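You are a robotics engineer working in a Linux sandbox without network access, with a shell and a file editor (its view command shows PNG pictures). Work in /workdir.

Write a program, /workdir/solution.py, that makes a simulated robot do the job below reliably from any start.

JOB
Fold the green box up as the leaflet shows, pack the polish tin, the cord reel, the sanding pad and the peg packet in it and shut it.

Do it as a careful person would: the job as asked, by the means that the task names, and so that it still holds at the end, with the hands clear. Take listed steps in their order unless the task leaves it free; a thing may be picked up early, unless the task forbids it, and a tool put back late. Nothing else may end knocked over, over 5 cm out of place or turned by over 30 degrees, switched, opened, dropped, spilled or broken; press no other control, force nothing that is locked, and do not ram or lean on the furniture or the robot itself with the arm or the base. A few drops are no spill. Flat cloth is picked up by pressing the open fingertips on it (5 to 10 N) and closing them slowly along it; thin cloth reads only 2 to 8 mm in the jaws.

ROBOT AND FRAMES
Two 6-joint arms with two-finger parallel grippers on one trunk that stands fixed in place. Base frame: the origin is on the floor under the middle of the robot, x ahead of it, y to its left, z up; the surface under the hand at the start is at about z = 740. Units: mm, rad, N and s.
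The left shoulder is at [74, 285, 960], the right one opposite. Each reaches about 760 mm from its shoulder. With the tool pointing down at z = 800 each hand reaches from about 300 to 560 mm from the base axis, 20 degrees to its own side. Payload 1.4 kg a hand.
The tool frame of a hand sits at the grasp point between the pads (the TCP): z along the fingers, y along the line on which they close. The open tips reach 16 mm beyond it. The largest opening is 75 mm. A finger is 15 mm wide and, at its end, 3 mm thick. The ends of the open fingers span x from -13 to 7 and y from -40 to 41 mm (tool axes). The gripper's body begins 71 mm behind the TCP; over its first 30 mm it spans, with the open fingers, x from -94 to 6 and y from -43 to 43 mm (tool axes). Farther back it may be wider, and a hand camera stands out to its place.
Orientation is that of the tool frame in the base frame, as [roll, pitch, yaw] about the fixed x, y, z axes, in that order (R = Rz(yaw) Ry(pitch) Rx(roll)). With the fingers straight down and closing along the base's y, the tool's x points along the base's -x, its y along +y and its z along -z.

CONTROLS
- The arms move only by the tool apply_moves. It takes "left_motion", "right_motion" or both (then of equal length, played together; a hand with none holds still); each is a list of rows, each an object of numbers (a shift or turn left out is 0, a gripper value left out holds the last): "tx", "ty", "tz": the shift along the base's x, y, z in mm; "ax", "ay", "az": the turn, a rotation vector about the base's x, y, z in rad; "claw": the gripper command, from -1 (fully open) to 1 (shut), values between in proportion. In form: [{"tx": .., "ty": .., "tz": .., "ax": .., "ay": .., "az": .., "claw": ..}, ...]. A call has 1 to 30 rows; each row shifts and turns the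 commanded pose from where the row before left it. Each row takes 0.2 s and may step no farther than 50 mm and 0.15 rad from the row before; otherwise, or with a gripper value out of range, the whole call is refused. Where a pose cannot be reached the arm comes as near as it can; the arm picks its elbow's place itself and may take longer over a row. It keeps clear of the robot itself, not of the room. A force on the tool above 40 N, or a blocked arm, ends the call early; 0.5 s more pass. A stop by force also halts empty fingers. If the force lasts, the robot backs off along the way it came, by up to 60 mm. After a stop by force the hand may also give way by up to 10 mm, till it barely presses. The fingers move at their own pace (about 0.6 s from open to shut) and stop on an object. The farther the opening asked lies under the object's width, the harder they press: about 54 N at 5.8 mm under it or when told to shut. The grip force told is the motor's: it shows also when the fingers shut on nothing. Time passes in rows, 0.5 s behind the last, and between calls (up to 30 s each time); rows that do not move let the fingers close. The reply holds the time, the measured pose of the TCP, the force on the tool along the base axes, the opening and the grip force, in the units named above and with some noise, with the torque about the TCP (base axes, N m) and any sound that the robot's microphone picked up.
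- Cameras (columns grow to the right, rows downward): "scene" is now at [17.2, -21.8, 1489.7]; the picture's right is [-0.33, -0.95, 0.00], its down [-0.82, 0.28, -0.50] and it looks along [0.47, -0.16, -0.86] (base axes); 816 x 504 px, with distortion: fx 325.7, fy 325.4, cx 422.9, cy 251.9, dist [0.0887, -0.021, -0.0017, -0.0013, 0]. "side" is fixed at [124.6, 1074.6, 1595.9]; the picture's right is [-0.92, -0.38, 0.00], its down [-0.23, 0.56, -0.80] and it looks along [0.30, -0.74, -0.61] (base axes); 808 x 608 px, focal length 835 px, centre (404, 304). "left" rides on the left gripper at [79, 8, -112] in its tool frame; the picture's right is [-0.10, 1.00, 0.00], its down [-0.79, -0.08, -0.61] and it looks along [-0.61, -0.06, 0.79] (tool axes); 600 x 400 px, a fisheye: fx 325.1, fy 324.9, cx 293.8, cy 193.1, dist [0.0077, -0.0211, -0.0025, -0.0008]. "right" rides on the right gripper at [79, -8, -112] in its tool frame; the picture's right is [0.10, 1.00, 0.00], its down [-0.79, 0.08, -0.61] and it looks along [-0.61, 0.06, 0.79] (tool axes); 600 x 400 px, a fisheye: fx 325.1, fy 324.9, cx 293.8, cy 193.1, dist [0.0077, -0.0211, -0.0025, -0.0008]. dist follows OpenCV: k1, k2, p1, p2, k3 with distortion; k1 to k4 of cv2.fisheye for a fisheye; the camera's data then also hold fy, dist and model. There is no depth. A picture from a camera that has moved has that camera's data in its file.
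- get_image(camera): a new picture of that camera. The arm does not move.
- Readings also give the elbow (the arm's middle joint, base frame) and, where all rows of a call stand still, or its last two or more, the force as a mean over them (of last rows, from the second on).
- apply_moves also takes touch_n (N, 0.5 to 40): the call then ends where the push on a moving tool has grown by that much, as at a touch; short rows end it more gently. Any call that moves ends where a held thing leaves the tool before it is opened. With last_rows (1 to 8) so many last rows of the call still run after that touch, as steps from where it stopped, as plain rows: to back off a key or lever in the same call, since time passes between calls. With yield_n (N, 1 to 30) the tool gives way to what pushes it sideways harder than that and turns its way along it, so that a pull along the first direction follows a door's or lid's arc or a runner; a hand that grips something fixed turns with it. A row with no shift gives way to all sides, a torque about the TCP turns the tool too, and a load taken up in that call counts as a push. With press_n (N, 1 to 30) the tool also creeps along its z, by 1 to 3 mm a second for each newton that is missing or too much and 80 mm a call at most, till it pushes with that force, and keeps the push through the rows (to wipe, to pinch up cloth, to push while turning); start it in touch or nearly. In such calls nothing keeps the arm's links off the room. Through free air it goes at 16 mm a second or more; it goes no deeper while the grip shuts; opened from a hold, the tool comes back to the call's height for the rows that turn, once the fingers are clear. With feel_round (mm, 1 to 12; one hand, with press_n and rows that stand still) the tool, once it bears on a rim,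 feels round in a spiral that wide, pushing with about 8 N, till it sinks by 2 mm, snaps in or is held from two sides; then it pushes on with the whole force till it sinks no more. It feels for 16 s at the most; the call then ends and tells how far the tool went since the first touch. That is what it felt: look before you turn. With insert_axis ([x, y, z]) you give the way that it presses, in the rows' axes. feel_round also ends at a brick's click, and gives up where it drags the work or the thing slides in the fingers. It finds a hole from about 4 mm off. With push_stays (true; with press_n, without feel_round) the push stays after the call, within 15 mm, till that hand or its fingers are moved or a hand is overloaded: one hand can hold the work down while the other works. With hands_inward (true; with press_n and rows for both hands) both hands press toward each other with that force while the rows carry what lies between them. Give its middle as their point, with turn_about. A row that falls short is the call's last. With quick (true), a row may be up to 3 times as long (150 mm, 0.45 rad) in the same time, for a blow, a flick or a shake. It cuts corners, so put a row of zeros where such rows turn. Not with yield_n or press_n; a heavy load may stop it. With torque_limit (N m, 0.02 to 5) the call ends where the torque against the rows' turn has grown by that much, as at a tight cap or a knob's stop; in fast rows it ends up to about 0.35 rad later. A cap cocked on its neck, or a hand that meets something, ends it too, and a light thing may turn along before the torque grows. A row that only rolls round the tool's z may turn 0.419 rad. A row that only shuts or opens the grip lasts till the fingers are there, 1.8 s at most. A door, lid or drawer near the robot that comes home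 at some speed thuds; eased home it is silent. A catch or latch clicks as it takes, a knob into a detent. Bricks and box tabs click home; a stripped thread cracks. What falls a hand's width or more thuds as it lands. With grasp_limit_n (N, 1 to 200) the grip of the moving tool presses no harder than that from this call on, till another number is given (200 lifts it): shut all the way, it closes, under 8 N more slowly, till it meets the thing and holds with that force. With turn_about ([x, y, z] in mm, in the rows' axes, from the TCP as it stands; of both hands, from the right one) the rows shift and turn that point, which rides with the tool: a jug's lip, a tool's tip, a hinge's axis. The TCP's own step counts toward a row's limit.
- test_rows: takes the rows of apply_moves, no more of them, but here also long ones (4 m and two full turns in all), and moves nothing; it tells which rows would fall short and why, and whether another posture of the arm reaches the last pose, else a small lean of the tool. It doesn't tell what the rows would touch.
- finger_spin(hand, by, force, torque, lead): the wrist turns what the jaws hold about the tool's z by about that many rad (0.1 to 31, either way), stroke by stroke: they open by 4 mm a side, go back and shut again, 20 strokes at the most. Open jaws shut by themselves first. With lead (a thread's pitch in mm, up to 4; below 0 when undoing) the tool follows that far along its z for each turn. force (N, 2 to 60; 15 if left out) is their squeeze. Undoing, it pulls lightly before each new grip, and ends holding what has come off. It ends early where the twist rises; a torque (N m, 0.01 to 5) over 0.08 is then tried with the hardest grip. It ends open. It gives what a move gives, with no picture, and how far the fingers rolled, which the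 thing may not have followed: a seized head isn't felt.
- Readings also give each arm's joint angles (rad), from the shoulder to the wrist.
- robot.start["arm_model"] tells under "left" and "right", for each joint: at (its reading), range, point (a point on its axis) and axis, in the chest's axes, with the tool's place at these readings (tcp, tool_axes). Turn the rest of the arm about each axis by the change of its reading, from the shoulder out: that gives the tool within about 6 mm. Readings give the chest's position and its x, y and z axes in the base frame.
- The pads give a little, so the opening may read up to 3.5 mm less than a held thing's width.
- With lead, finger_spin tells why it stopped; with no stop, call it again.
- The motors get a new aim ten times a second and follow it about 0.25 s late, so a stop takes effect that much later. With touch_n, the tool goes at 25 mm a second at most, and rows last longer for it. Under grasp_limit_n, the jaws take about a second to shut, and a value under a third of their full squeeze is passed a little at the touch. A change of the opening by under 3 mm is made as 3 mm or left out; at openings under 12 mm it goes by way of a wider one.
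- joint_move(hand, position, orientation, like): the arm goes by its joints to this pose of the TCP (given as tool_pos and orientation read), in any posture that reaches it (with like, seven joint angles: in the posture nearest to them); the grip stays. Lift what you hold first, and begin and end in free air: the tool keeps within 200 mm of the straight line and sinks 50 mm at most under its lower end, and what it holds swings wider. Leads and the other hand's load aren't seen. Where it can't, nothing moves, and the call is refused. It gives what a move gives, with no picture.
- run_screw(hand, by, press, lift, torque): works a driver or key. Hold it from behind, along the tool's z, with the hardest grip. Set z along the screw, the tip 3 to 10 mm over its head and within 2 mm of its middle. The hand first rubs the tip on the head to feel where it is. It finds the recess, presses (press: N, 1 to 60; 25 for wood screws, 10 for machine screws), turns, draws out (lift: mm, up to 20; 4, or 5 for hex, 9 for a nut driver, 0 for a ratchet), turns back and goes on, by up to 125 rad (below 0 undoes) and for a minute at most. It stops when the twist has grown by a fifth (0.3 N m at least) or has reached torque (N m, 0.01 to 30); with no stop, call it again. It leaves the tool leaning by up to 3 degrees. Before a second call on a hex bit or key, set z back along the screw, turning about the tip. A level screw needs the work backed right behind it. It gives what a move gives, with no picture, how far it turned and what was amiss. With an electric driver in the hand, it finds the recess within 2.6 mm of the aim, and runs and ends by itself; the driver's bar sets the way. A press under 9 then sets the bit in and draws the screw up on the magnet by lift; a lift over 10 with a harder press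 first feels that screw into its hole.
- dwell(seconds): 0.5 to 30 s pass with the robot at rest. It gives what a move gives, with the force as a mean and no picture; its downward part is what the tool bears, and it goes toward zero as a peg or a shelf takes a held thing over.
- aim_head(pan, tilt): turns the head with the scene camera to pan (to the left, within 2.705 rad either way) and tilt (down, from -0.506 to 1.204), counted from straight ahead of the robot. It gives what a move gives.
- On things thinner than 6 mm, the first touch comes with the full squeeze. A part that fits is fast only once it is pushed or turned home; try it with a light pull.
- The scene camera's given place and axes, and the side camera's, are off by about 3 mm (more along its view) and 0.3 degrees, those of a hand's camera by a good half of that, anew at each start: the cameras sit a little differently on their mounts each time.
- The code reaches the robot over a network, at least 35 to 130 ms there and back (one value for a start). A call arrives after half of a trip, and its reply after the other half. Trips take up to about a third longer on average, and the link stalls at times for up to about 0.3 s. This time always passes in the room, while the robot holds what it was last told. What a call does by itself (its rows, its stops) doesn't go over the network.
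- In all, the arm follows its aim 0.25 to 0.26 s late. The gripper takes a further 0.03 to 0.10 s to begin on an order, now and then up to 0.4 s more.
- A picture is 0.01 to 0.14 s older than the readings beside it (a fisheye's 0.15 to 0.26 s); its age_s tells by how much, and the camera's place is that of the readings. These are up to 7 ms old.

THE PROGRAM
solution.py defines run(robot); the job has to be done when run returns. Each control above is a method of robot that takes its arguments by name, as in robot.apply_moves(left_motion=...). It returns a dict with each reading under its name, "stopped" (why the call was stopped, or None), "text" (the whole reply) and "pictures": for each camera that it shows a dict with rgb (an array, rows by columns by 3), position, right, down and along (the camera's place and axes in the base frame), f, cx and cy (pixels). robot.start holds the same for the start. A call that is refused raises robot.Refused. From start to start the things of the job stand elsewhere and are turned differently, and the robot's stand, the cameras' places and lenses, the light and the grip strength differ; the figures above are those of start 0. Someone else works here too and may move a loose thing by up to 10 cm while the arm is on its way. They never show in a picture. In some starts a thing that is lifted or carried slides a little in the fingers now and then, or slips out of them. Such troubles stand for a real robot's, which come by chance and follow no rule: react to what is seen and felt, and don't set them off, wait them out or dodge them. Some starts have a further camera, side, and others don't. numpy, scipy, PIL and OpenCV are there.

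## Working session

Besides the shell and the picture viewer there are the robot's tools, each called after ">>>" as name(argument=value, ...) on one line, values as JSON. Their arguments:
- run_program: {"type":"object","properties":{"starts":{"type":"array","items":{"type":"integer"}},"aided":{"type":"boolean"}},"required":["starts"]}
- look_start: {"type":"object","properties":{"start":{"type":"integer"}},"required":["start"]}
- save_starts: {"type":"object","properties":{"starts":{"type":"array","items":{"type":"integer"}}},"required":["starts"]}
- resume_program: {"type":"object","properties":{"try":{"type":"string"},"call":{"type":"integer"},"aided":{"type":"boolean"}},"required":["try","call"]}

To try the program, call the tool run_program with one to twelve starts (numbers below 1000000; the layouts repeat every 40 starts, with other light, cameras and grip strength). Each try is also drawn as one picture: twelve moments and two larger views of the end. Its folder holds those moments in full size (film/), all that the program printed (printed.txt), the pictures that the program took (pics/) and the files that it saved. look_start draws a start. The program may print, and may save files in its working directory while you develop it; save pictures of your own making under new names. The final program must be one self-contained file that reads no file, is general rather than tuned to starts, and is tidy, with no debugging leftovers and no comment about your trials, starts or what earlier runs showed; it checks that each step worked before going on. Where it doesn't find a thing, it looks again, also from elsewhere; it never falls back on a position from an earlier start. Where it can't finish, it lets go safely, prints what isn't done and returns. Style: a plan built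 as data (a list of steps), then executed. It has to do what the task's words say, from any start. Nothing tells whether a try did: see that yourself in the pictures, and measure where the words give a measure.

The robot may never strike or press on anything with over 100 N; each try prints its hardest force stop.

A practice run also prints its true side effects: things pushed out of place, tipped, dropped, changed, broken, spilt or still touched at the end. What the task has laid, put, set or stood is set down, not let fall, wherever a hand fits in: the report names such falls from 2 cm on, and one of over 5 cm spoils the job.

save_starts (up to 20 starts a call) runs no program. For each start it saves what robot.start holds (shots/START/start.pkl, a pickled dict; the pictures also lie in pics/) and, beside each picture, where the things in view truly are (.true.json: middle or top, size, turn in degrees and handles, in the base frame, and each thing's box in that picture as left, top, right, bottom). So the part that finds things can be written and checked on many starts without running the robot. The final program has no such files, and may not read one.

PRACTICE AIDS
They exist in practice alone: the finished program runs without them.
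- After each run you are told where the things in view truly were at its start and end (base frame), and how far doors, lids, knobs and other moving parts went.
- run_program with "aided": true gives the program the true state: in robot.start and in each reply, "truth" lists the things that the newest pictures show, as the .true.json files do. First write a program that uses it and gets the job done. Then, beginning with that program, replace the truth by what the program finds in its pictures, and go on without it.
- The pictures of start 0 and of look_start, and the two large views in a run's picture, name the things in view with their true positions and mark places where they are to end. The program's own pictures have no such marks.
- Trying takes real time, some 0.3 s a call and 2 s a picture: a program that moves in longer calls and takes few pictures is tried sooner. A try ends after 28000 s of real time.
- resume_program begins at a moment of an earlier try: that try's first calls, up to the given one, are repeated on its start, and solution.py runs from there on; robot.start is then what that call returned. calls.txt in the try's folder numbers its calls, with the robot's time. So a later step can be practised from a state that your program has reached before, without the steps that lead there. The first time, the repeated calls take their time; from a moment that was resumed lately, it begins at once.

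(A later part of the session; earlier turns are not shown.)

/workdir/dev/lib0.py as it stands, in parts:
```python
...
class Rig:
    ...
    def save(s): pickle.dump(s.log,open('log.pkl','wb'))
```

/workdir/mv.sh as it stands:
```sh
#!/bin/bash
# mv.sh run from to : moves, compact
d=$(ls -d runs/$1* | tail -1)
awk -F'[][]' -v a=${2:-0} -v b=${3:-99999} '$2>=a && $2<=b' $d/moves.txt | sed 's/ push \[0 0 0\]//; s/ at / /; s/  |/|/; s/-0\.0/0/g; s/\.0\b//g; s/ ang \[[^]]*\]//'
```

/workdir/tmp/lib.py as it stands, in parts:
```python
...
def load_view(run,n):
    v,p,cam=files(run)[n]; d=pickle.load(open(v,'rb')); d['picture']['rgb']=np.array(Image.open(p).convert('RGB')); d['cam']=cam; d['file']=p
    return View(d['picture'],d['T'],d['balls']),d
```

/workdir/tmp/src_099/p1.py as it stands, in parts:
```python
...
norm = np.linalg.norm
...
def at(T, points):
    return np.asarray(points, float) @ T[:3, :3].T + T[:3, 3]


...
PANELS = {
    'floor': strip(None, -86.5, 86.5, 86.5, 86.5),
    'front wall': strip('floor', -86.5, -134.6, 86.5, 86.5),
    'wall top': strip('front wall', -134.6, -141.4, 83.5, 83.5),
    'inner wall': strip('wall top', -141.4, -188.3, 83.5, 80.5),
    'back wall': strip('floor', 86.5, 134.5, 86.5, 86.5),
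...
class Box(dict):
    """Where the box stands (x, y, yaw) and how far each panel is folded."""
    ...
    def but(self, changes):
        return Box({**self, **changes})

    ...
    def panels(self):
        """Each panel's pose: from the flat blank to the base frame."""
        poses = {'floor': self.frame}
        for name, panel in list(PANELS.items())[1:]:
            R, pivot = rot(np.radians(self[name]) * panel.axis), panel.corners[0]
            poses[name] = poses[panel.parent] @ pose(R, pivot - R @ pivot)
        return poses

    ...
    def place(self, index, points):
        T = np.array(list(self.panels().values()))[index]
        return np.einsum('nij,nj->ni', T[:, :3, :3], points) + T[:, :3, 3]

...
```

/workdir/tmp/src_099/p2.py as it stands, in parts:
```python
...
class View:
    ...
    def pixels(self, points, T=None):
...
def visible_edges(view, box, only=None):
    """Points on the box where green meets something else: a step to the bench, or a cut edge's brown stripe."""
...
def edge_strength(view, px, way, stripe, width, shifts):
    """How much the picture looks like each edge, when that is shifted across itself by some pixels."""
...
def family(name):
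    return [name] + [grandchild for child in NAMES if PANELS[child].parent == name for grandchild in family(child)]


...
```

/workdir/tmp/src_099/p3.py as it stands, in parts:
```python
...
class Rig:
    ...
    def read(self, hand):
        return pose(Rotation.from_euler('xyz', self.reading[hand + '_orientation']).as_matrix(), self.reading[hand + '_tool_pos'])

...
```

View /workdir/runs/100_start148/film.png

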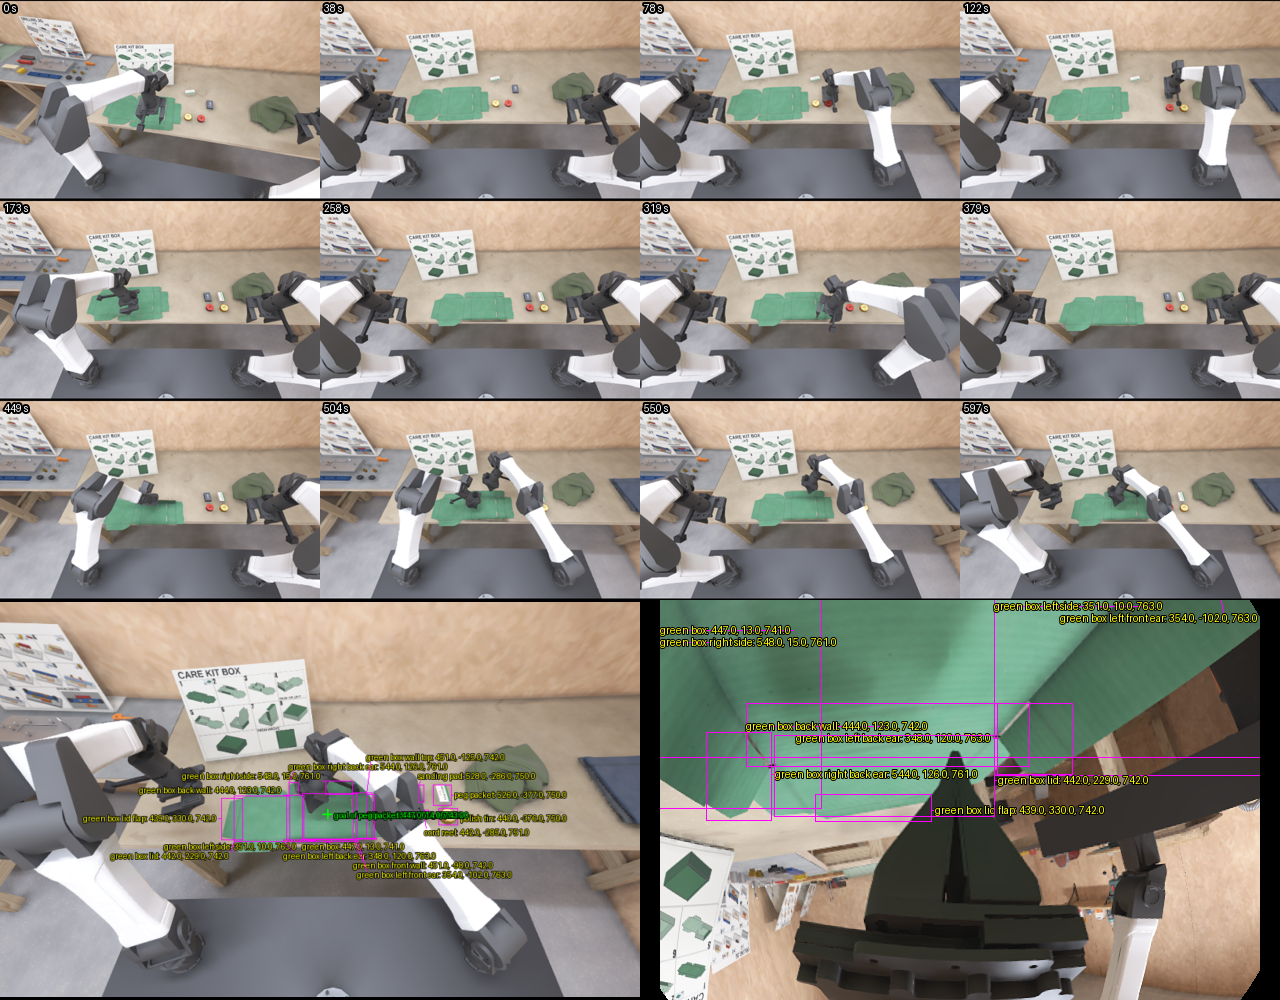

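```bash
cd /workdir; cat tmp/pin.py; python3 tmp/pin.py "(3,6,15)" $(ls runs | grep '^100_') | cut -c1-260
```

```text
import sys,re
def show(run,steps):
    out=open(f'runs/{run}/out.txt').read().split('\n'); mv=[l for l in open(f'runs/{run}/moves.txt').read().split('\n') if l]
    cur=None; marks=[]
    for l in out:
        m=re.match(r'\[(\d+)\] (.*)',l)
        if not m: continue
        n,t=int(m[1]),m[2]
        if t.startswith('==='): cur=int(t.split()[1])
        marks.append((n,cur,t))
    for i,(n,cur,t) in enumerate(marks):
        if 'pinch_up' in t and cur in steps:
            j=next(k for k in range(i+1,len(marks)) if 'track' in marks[k][2] or 'TROUBLE' in marks[k][2]); end=marks[j][0]
            s=''
            for l in mv:
                k=int(l[1:l.index(']')])
                if n<k<=end:
                    o=float(re.search(r' o ([\d.-]+)',l)[1]); rows=int(l.split()[2])
                    s+=(f'{o:.0f}' + ('!' if 'STOP' in l else '')+' ') if 'push' in l else '|' if not s.endswith('|') else ''
            tr=next(m[2] for m in marks[j:] if 'track' in m[2]) if any('track' in m[2] for m in marks[j:]) else ''
            print(run[9:],cur,s,'BAD' if 'TROUBLE' in marks[j][2] else 'ok',' '.join(re.findall(r'at \S+|(?:nw|fw|tuc|ns|fs)=\d+',tr)))
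for run in sys.argv[2:]: show(run,eval(sys.argv[1]))
125 3 75 75 75 75 75 69 69 67 65 65 65 65 74 74 74 75 74 63 57 47 39 31 12 3 2 2 2 40 75  ok at 300,273,-10 fs=65
125 6 75 75 74 75 75 71 71 71 71 71 71 71 74 73 75 75 75 58 38 18 0 74  BAD at 387,14,1
125 6 73 73 75 75 75 65 64 64 64 64 64 64 75 74 75 75 75 64 64 43 23 0 75  BAD at 390,83,-1
125 6 74 74 75 75 75 68 68 68 68 68 67 67 75 74 75 75 74 46 17 0 75  BAD at 388,142,-1
128 3 75 75 74 75 75 68 67 65 64 58 54 45 24 17 2 2 2 2 40 75  ok at 388,-27,3 ns=64
128 6 75 74 75 75 75 72 72 71 69 69 68 67 75 74 75 75 75 63 62 59 55 48 34 17 2 3 4 3 40 75  ok at 373,80,-1 fs=65
128 15 72 72 67! 72 72 60 60 60 60 60 60 60 72 72 72 72 72 66 65 65 64 63 62 59 57 52 42 25 9 2 2 2 2 40 75  ok at 392,11,0 nw=65
132 3 75 75 75 75 75 72 72 72 72 71 71 71 74 73 75 75 75 59 42 26 0 75  BAD at 484,209,28 ns=4
132 3 75 75 74 75 75 67 67 65 63 59 54 43 27 19 3 3 4 2 40 75  ok at 481,210,27 ns=64
132 6 74 73 75 75 75 70 70 65! 67! 73 73 75 75 75 52 47 43 42 42 40 39 37 37 75 75 75 75 75 53 38 33 0! 75  BAD at 375,15,2 fs=8
132 6 73 73 75 75 75 61 60 57 51 42 23 13 3 2 2 2 40 75  ok at 384,78,0 fs=65
132 15 72 72 72 72 72 65 64 61 58 55 50 34 24 8 3 2 2 2 40 75  ok at 395,11,3 nw=65
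134 3 75 75 74 75 75 69 68 68 68 68 68 68 75 75 75 75 75 68 64 61 53 44 27 14 3 2 2 2 40 75  ok at 470,130,30 ns=64
134 6 75 75 74 74 74 69 69 69 68 67 67 67 73 72 74 75 75 67 67 67 66 66 64 62 62 61 73 72 75 75 75 63 62 57 52 41 24 2 2 3 2 40 75  ok at 386,10,1 fs=65
134 15 72 71 71 72 71 68 68 68 68 68 68 68 71 71 72 72 72 71 70 70 70 70 70 70 70 70 72 72 72 72 72 50 31 11 0 72  BAD at 388,11,3
134 15 72 72 72 72 72 66 65 65 65 65 63 63 72 72 71 71 71 61 55 41 26 2 2 2 2 40 74  ok at 395,9,0 nw=65
135 3 75 75 75 75 75 70 70 70 69 69 68 66 75 74 75 75 75 70 69 64 57 26 23 3 3 4 3 40 75  ok at 476,328,20 ns=64
135 6 75 74 74 74 74 69 69 68 68 67 65 63 75 75 75 75 75 63 62 57 49 37 17 14 3 2 2 2 40 75  ok at 385,11,-1 fs=65
135 15 73 73 72 72 72 67 67 67 67 67 67 67 70 70 72 72 72 65! 70 70 67! 71 71 64 60 52 43 25 13 2 2 3 2 40 75  ok at 438,8,0 nw=64
137 3 75 75 75 75 75 72 72 72 72 72 72 72 75 75 72! 75 75 64 64 64 64 64 64 54 35 18 0 75  BAD at 423,163,-24
137 3 75 75 75 75 75 72 72 72 72 72 72 72 75 75 75 75 75 71 71 69 66 60 57 41 25 20 3 2 2 2 40 75  ok at 424,166,-23 ns=63
137 6 75 75 75 75 75 66 66 65 65 63 61 57 54 47 32 16 2 2 2 2 40 75  ok at 393,11,0 fs=66
137 15 72 72 72 72 71 68 68 68 68 68 68 68 72 72 71 72 71 60 48 32 13 0 72  BAD at 391,5,1
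137 15 72 72 72 72 72 62 61 59 55 44 24 16 3 2 2 2 40 75  ok at 390,7,1 nw=65
138 3 75 74 75 75 75 74 74 74 74 74 74 74 75 74 74 75 74 59 41 23 0 75  BAD at 373,135,-23
138 3 75 75 75 75 75 70 70 70 70 70 70 70 74 74 74 75 75 72! 74 74 74 75 75 62 62 60 57 51 45 24 2 2 2 2 40 75  ok at 367,134,-24 ns=65
138 6 75 75 74 74 74 69 69 68 68 68 68 68 75 75 74 75 75 63 63 61 60 55 49 34 14 2 2 2 2 40 75  ok at 392,14,1 fs=65
138 15 72 71 72 72 72 69 69 69 69 69 69 69 72 71 71 72 72 69 69 69 69 69 69 69 69 69 72 71 71 72 71 69 69 69 68 68 68 67 67 67 72 72 71 72 71 68! 71  BAD at 396,12,0 nw=21
138 15 74 74 71 72 72 56 47 29 10 2 2 2 2 40 75  ok at 394,14,0 nw=65
140 3 75 75 75 75 75 70 70 70 70 70 68! 75 75 74 75 75 67 65 58! 73 73! 73 73 61 54 37 21 3 2 2 2 40 75  ok at 372,296,46 ns=64
140 6 74 73 74 75 74 68 68 68 65 64 62 60 75 75 75 75 75 60 58 52 44 28 12 2 3 4 3 40 75  ok at 369,16,1 fs=65
140 15 72 72 72 72 72 65 65 64 62 58 53 42 27 22 9 2 3 4 3 40 75  ok at 387,13,0 nw=64
142 3 75 75 75 75 75 71 71 71 71 71 70 70 73 73 75 75 75 70 69 67 64 59 52 39 23 16 3 2 2 2 40 75  ok at 465,130,-17 ns=63
142 6 73 73 75 75 75 66 65 63 61 56 52 44 20 15 3 2 2 2 40 75  ok at 390,84,0 fs=65
142 15 72 72 71 72 71 69! 71 71 72 72 72 64 63 60 54 42 26 20 4 2 2 2 40 75  ok at 401,15,0 nw=65
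143 3 75 75 74 75 75 72 72 71 72 71 71 71 74 73 75 75 75 52 36 14 0 75  BAD at 397,170,-6 ns=5
143 3 75 74 75 75 75 68 67 65 62 57 51 36 22 14 3 2 3 2 40 75  ok at 395,171,-7 ns=63
143 6 75 75 75 75 75 65 64 62 60 73 73 75 75 75 56 53 45 34 18 3 2 3 2 40 75  ok at 372,12,0 fs=65
143 15 72 72 72 72 72 64 63 61 59 54 48 36 23 12 3 2 3 2 40 75  ok at 391,11,1 nw=64
148 3 75 75 69! 75 75 68 68 68 69 68 69 69 75 75 75 75 75 71 71 69 68 62 56 43 26 22 3 2 3 2 40 75  ok at 489,175,3 ns=65
148 6 73 72 75 75 75 69 69 69 67 67 67 67 73 73 75 75 75 64 64 62 60 54 48 37 18 7 3 2 3 2 40 75  ok at 412,77,0 fs=65
149 3 75 75 75 75 75 71 70 70 70 69 69 69 75 74 74 75 75 69 68 63 56 36 20 17 2 2 2 2 40 75  ok at 484,185,19 ns=63
149 6 75 75 75 75 75 61 61 57 54 46 15 3 2 2 2 40 75  ok at 380,15,0 fs=65
149 15 72 72 72 72 72 68 67 67 67 67 67 67 70 70 72 72 72 68 68 68 68 68 68 68 68 68 71 71 72 72 72 69 69 69 69 69 69 69 69 69 72 72 72 72 72 48 31 0 72  BAD at 389,8,1 nw=3
149 15 72 72 72 72 72 61 59 56 52 33 23 11 3 3 4 3 40 75  ok at 396,5,-1 nw=64
```

```bash
cd /workdir; sed -n '/=== 12/,/=== 13/p' runs/100_start142/out.txt | cut -c1-140; sed -n '/=== 1 /,/=== 2 /p' runs/100_start135/out.txt | cut -c1-110; sed -n '/=== 14/,/=== 15/p' runs/100_start140/out.txt | cut -c1-140; ./mv.sh 100_start140 448 468 | cut -c1-130; ./mv.sh 100_start143 468 488 | cut -c1-130; grep -h -A1 "=== 25" runs/098_*/out.txt runs/100_*/out.txt | wc -l; for r in runs/098_* runs/100_*; do grep -o "WT=[0-9]*" $r/out.txt | tail -1; done | tr '\n' ' '
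```

```text
[373] === 12 fold the near front ear in t=637 real=945
[378]   track r at 393,13,0 err -0.7,-1.8,0.3 ns=85 nbe=94(+5) sh=0.77
[394]   track lr at 395,11,0 err -1.1,0.5,0.2 ns=90 nfe=87(-87) nbe=94(+5) sh=0.76
[399]   track r at 394,11,0 err -0.5,-2.0,0.3 ns=84 nfe=87(-87) nbe=94(+5) sh=0.68
[415]   track lr at 394,11,0 err -1.1,0.4,0.1 ns=89 nfe=92(-92) nbe=94(+5) sh=0.76
[415]   TROUBLE the near front ear does not stay in
[420]   track  at 394,11,0 err -1.0,-1.0,0.2 nfe=92(-92) nbe=94(+4) sh=0.91
[425]   track r at 395,11,0 err -1.1,-3.2,0.3 ns=85 nfe=92(-92) nbe=94(+4) ffe=89(+4) fbe=94(+6) sh=0.71
[441]   track lr at 395,10,0 err -0.3,0.0,0.1 ns=88 nfe=92(-92) nbe=94(+5) sh=0.75
[446]   track r at 397,10,0 err -0.9,-2.3,0.3 ns=85 nfe=92(-92) nbe=94(+5) sh=0.69
[462]   track lr at 397,9,0 err -1.1,0.4,0.0 ns=89 nfe=92(-92) nbe=94(+5) sh=0.76
[462]   TROUBLE the near front ear does not stay in
[467]   track  at 397,9,0 err -1.2,-0.9,0.1 nfe=92(-92) nbe=94(+4) sh=0.92
[472]   track r at 397,9,0 err -0.8,-3.1,0.0 ns=85 nfe=92(-92) nbe=94(+4) ffe=89(+4) fbe=94(+5) sh=0.72
[488]   track lr at 398,8,0 err -0.6,0.6,-0.0 ns=89 nfe=92(-92) nbe=94(+5) fbe=94(+4) sh=0.76
[493]   track r at 400,8,0 err -1.0,-1.5,0.1 ns=85 nfe=92(-92) nbe=94(+5) fbe=94(+4) sh=0.69
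[509]   track lr at 400,8,0 err -0.8,0.2,-0.1 ns=89 nbe=94(+5) sh=0.76
[509] === 13 raise the front wall t=903 real=1294
[6] === 1 calibrate roughly t=7 real=11
[8]   track  at 478,325,21 err 0.3,3.3,0.0  sh=0.97
[36]   track  at 478,325,21 err -1.3,4.6,0.1  sh=0.98
[36]   TROUBLE too few views of the blank
[41]   track  at 478,325,21 err -1.4,4.7,0.1  sh=0.98
[42]   track  at 478,325,21 err -1.3,4.6,0.1  sh=0.97
[68]   track  at 478,325,21 err -1.2,4.5,0.1  sh=0.98
[68]   TROUBLE too few views of the blank
[72]   track  at 478,325,21 err -1.1,4.5,0.1  sh=0.98
[73]   track  at 478,325,21 err -1.1,4.5,0.1  sh=0.98
[102]   track  at 478,325,21 err -1.2,4.5,0.1  sh=0.98
[102]   cal 26 [0.3 4.0 1.9 -0.6 4.2 3.9 3.8 -1.6 9.3 -0.6 -5.3 -0.4 0.7 0.4 -3.2] [-1.9 -0.5 3.9 0.1 3.9 5.6 
[102] === 2 clear the way t=131 real=221
[422] === 14 roll the inner wall over and lock it t=738 real=1132
[427]   track r at 378,9,0 err 5.2,0.3,-0.1 FW=38(-6) WT=53(-40) IW=-1(+64) nbe=94(+5) sh=0.64
[434]   TEXT stopped in row 3 (right hand): the held thing left the tool
[438]   TEXT stopped in row 3 (right hand): the held thing left the tool
[446]   track  at 379,10,1 err 5.7,0.5,-0.2 FW=90 WT=68(-11) IW=112(+10) nfe=90 nbe=94(+5) sh=0.99
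[454]   TEXT heard: click, click
[468]   track lr at 379,10,1 err 5.7,-0.3,-0.3 WT=82(+9) IW=97(-7) nfe=90(-9) ffe=90(-9) sh=0.79
[468] === 15 raise the near wing t=829 real=1266
[448] L 11 [-25 -72 8] miss [3.9 0.5 2.8] push [0 -3 -15] F [-1 6 16] lag 6 66 o 7.5 
[449] R 7 [6 -81 70] miss [2.8 -0.1 5.9] F [-1 0 -1] lag 0 6 o 28.4 
[450] R 10 [7 -79 72] miss [1.6 -2.6 1.6] F [-4 -1 -1] lag 1 3 o 0 
[451] L 3 [-25 -72 8] miss [4.2 1.4 1.6] push [0 -3 -15] F [-1 5 16] lag 7 67 o 10.8 
[452] R 4 [7 -79 62] miss [-0.8 -0.3 -1.9] F [0 1 1] lag 0 2 o 0 
[453] R 6 [6 -79 54] miss [4 3.2 6.5] push [0 1 -6] F [0 -1 4] lag 0 11 o 0 
[454] R 16 [6 -79 51] miss [7.5 4.1 8.7] push [0 3 -27] F [1 -3 26] lag 4 72 o 0 
[455] R 9 [7 -79 62] miss [0.5 0.3 2.9] F [0 0 0] lag 0 3 o 0 
[456] R 2 [6 -96 90] miss [-0.6 0.1 2.2] F [2 1 -2] lag 0 2 o 0 
[457] L 10 [-25 0 100] miss [-0.7 1.5 1.2] F [2 -2 0] lag 0 2 o 8.8 
[458] L 4 [-25 0 110] miss [0.8 0.4 4.7] F [0 0 -2] lag 0 5 o 8.8 
[459] L 16 [-35 391 130] miss [-0.2 2.3 1.9] F [-1 0 0] lag 0 3 o 74.6 
[460] R 3 [7 -78 70] miss [0.3 1.7 -1] F [-4 -3 0] lag 0 2 o 0 
[461] R 4 [7 -78 62] miss [-1.3 -0.8 -1.1] F [-2 -2 0] lag 0 2 o 0 
[462] R 6 [5 -79 54] miss [2.5 0.3 9] push [0 1 -6] F [-2 -2 3] lag 0 8 o 0 
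[463] R 9 [7 -78 62] miss [0 -0.9 5.1] F [-1 -1 -1] lag 0 5 o 0 
[464] R 5 [7 -78 110] miss [0 0 4.7] F [-1 -1 -1] lag 0 5 o 0 
[465] R 22 [-44 -309 130] miss [-1.4 -3 2.4] F [1 0 0] lag 0 4 o 75 
[468] R 6 [4 -82 54] miss [1 2.7 2.5] push [0 1 -6] F [2 2 6] lag 1 15 o 0 
[469] R 16 [4 -82 51] miss [5.4 3.6 3.4] push [0 3 -27] F [1 -5 28] lag 4 72 o 0 
[470] R 9 [5 -82 62] miss [-0.2 -0.4 2.5] F [3 2 -1] lag 0 2 o 0 
[471] L 3 [-25 -72 8] miss [3.9 1.8 1.6] push [0 -3 -15] F [2 3 12] lag 6 70 o 15.4 
[472] R 4 [5 -81 62] miss [0.2 -0.7 2.1] F [-1 0 0] lag 0 2 o 0 
[473] R 6 [6 -82 54] miss [2.2 0.9 3] push [0 1 -6] F [-4 -3 5] lag 1 14 o 0 
[474] R 16 [6 -82 51] miss [5.1 2.4 4.3] push [0 3 -27] F [1 -5 26] lag 4 72 o 0 
[475] R 9 [5 -81 62] miss [0 -0.7 2.1] F [0 -1 -1] lag 0 2 o 0 
[476] R 2 [5 -99 90] miss [-2.3 -1.6 0.9] F [2 1 0] lag 0 3 o 0 
[477] L 10 [-25 0 100] miss [0.7 2.9 0.8] F [3 -1 -1] lag 0 3 o 8.3 
[478] L 4 [-25 0 110] miss [1.2 0.7 3.2] F [0 0 0] lag 0 3 o 8.3 
[479] L 17 [-29 391 130] miss [1.7 2 0.7] F [-1 -1 -1] lag 0 3 o 74.9 
[480] R 3 [5 -81 70] miss [-1 0 -1.5] F [-4 -3 0] lag 0 2 o 0 
[481] R 4 [5 -81 62] miss [-2.2 -0.2 -0.7] F [1 1 0] lag 0 2 o 0 
[482] R 6 [3 -82 54] miss [0.4 0.1 4.4] push [0 1 -6] F [0 -1 5] lag 1 12 o 0 
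[483] R 16 [3 -82 51] miss [2.3 0.5 4.4] push [0 3 -27] F [0 -3 28] lag 5 66 o 0 
[484] R 9 [5 -81 62] miss [-0.1 -1.3 3.8] F [1 1 0] lag 0 4 o 0 
[485] R 5 [5 -81 110] miss [0.5 0.7 6.2] F [-1 0 -1] lag 0 6 o 0 
[486] R 22 [-49 -309 130] miss [-0.7 -0.4 2.3] F [1 0 0] lag 0 2 o 74.9 
53
WT=92 WT=90 WT=92 WT=92 WT=92 WT=92 WT=93 WT=93 WT=92 WT=92 WT=93 WT=93 WT=93 WT=93 WT=92 WT=92 WT=93 WT=82 WT=93 WT=92 WT=92 
```

```bash
cd /workdir; sed -n '/^def scan_folds/,/^def /p' src/p2.py; cat tmp/lib.py | head -30; ls runs/100_start142/v039[2-4]* runs/100_start142/v050[7-9]*
```

```text
def scan_folds(views, box, ranges):
    """The box with some folds set, within their ranges, so that its edges are best borne out by the pictures."""
    def score(trial):
        total = 0
        for view in views:
            index, point, way, stripe, width = visible_edges(view, trial, family(name))
            play = max(1, round(3 * view.picture['f'] / norm(view.eye - middle)))
            shifts = np.arange(-play, play + 1.)
            strength = edge_strength(view, view.pixels(trial.place(index, point)), way, stripe, width, shifts)
            total += np.sum(np.clip((strength * (1 - 0.25 * (shifts / (play + 1)) ** 2)).max(1), 0, 0.8) - 0.32)
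        return total

    name = next(iter(ranges))
    middle = at(box.panels()[name], PANELS[name].corners.mean(0))
    steps = [np.arange(low, high + 1, 2.5 * len(ranges)) for low, high in ranges.values()]
    return max((box.but(dict(zip(ranges, angles))) for angles in product(*steps)), key=score)


def search_box(view, box, yaws):
import sys,pickle,glob,os,base64,zlib,numpy as np
from PIL import Image
src=''.join(open(f'src/p{i}.py').read() for i in (1,2,3,4,5,9)); exec(src)
np.set_printoptions(precision=1, suppress=True, linewidth=220, formatter={'float': lambda x: f'{x:.1f}', 'int': str})
def unplain(o):
    if isinstance(o, tuple) and len(o) == 2 and isinstance(o[0], str) and o[0].startswith('@'):
        if o[0] == '@Box': return Box(o[1])
        x = object.__new__(globals()[o[0][1:]]); vars(x).update(unplain(o[1])); return x
    if isinstance(o, dict): return {k: unplain(v) for k, v in o.items()}
    if isinstance(o, list): return [unplain(v) for v in o]
    return o
def load_rig(run,step):
    st=pickle.loads(zlib.decompress(base64.b64decode(open(glob.glob(f'runs/{run}/s{step:02d}_*.txt')[0]).read())))
    rig=object.__new__(Rig); vars(rig).update(unplain(st['rig'])); rig.reading=st['reading']; return rig
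_c={}
def files(run):
    if run not in _c:
        import json
        idx={}
        for j in glob.glob(f'runs/{run}/pics/*.json'):
            if 'true' in j: continue
            idx.setdefault(j.split('_')[-1][:-5],[]).append(j[:-5]+'.png')
        out={}
        for cam,l in idx.items():
            l.sort(key=lambda f:int(os.path.basename(f).split('_')[0])); vs=sorted(glob.glob(f'runs/{run}/v*_{cam}.pkl'))
            for v,p in zip(vs[::-1],l[::-1]): out[int(os.path.basename(v)[1:5])]=(v,p,cam)
        _c[run]=dict(sorted(out.items()))
    return _c[run]
def load_view(run,n):
    v,p,cam=files(run)[n]; d=pickle.load(open(v,'rb')); d['picture']['rgb']=np.array(Image.open(p).convert('RGB')); d['cam']=cam; d['file']=p
runs/100_start142/v0392_scene.pkl
runs/100_start142/v0393_left.pkl
runs/100_start142/v0394_right.pkl
runs/100_start142/v0507_scene.pkl
runs/100_start142/v0508_left.pkl
runs/100_start142/v0509_right.pkl
```

```bash
cd /workdir; tail -8 tmp/lib.py; cat > tmp/ear.py <<'E'
exec(open('tmp/lib.py').read())
run='100_start142'
out=[]
vs=[load_view(run,n) for n in (392,393,394)]
print(type(vs[0]))
views=[v[0] for v in vs]; d=vs[0][1]
box=Box(d['box']); name='near front ear'
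middle = at(box.panels()[name], PANELS[name].corners.mean(0))
for a in (-40,-10,-5,0,5,10,60,75,80,85,90,95,100):
    trial=box.but({name:a}); row=[]
    for view in views:
        index, point, way, stripe, width = visible_edges(view, trial, family(name))
        play = max(1, round(3 * view.picture['f'] / norm(view.eye - middle)))
        shifts = np.arange(-play, play + 1.)
        strength = edge_strength(view, view.pixels(trial.place(index, point)), way, stripe, width, shifts)
        row.append((len(index),round(float(np.sum(np.clip((strength * (1 - 0.25 * (shifts / (play + 1)) ** 2)).max(1), 0, 0.8) - 0.32)),1)))
    print(a,row)
im=Image.new('RGB',(1416,904))
for (v,d),p in zip(vs,((600,0),(0,0),(0,404))):
    I=d['picture']['rgb'].copy()
    for a,c in ((0,(255,0,0)),(87,(0,0,255))):
        t=box.but({name:a}); index, point,*_=visible_edges(v,t,family(name))
        for x,y in v.pixels(t.place(index,point)): cv2.circle(I,(int(round(x)),int(round(y))),1,c,-1)
    im.paste(Image.fromarray(I),p)
im.save('tmp/v.png')
E
python3 tmp/ear.py
```

```text
        for cam,l in idx.items():
            l.sort(key=lambda f:int(os.path.basename(f).split('_')[0])); vs=sorted(glob.glob(f'runs/{run}/v*_{cam}.pkl'))
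            for v,p in zip(vs[::-1],l[::-1]): out[int(os.path.basename(v)[1:5])]=(v,p,cam)
        _c[run]=dict(sorted(out.items()))
    return _c[run]
def load_view(run,n):
    v,p,cam=files(run)[n]; d=pickle.load(open(v,'rb')); d['picture']['rgb']=np.array(Image.open(p).convert('RGB')); d['cam']=cam; d['file']=p
    return View(d['picture'],d['T'],d['balls']),d
<class 'tuple'>
-40 [(29, -7.7), (0, 0.0), (0, 0.0)]
-10 [(30, -2.4), (0, 0.0), (0, 0.0)]
-5 [(30, 1.3), (0, 0.0), (0, 0.0)]
0 [(27, 2.6), (0, 0.0), (0, 0.0)]
5 [(25, 2.1), (0, 0.0), (2, 0.0)]
10 [(23, -0.1), (0, 0.0), (9, -2.8)]
60 [(13, -3.6), (0, 0.0), (15, -2.4)]
75 [(12, -3.8), (0, 0.0), (10, -1.1)]
80 [(12, -3.0), (0, 0.0), (10, 0.6)]
85 [(12, -0.4), (0, 0.0), (10, -0.3)]
90 [(12, 0.1), (0, 0.0), (10, -1.0)]
95 [(12, -3.6), (0, 0.0), (10, -2.4)]
100 [(12, -3.5), (0, 0.0), (10, -2.8)]
```

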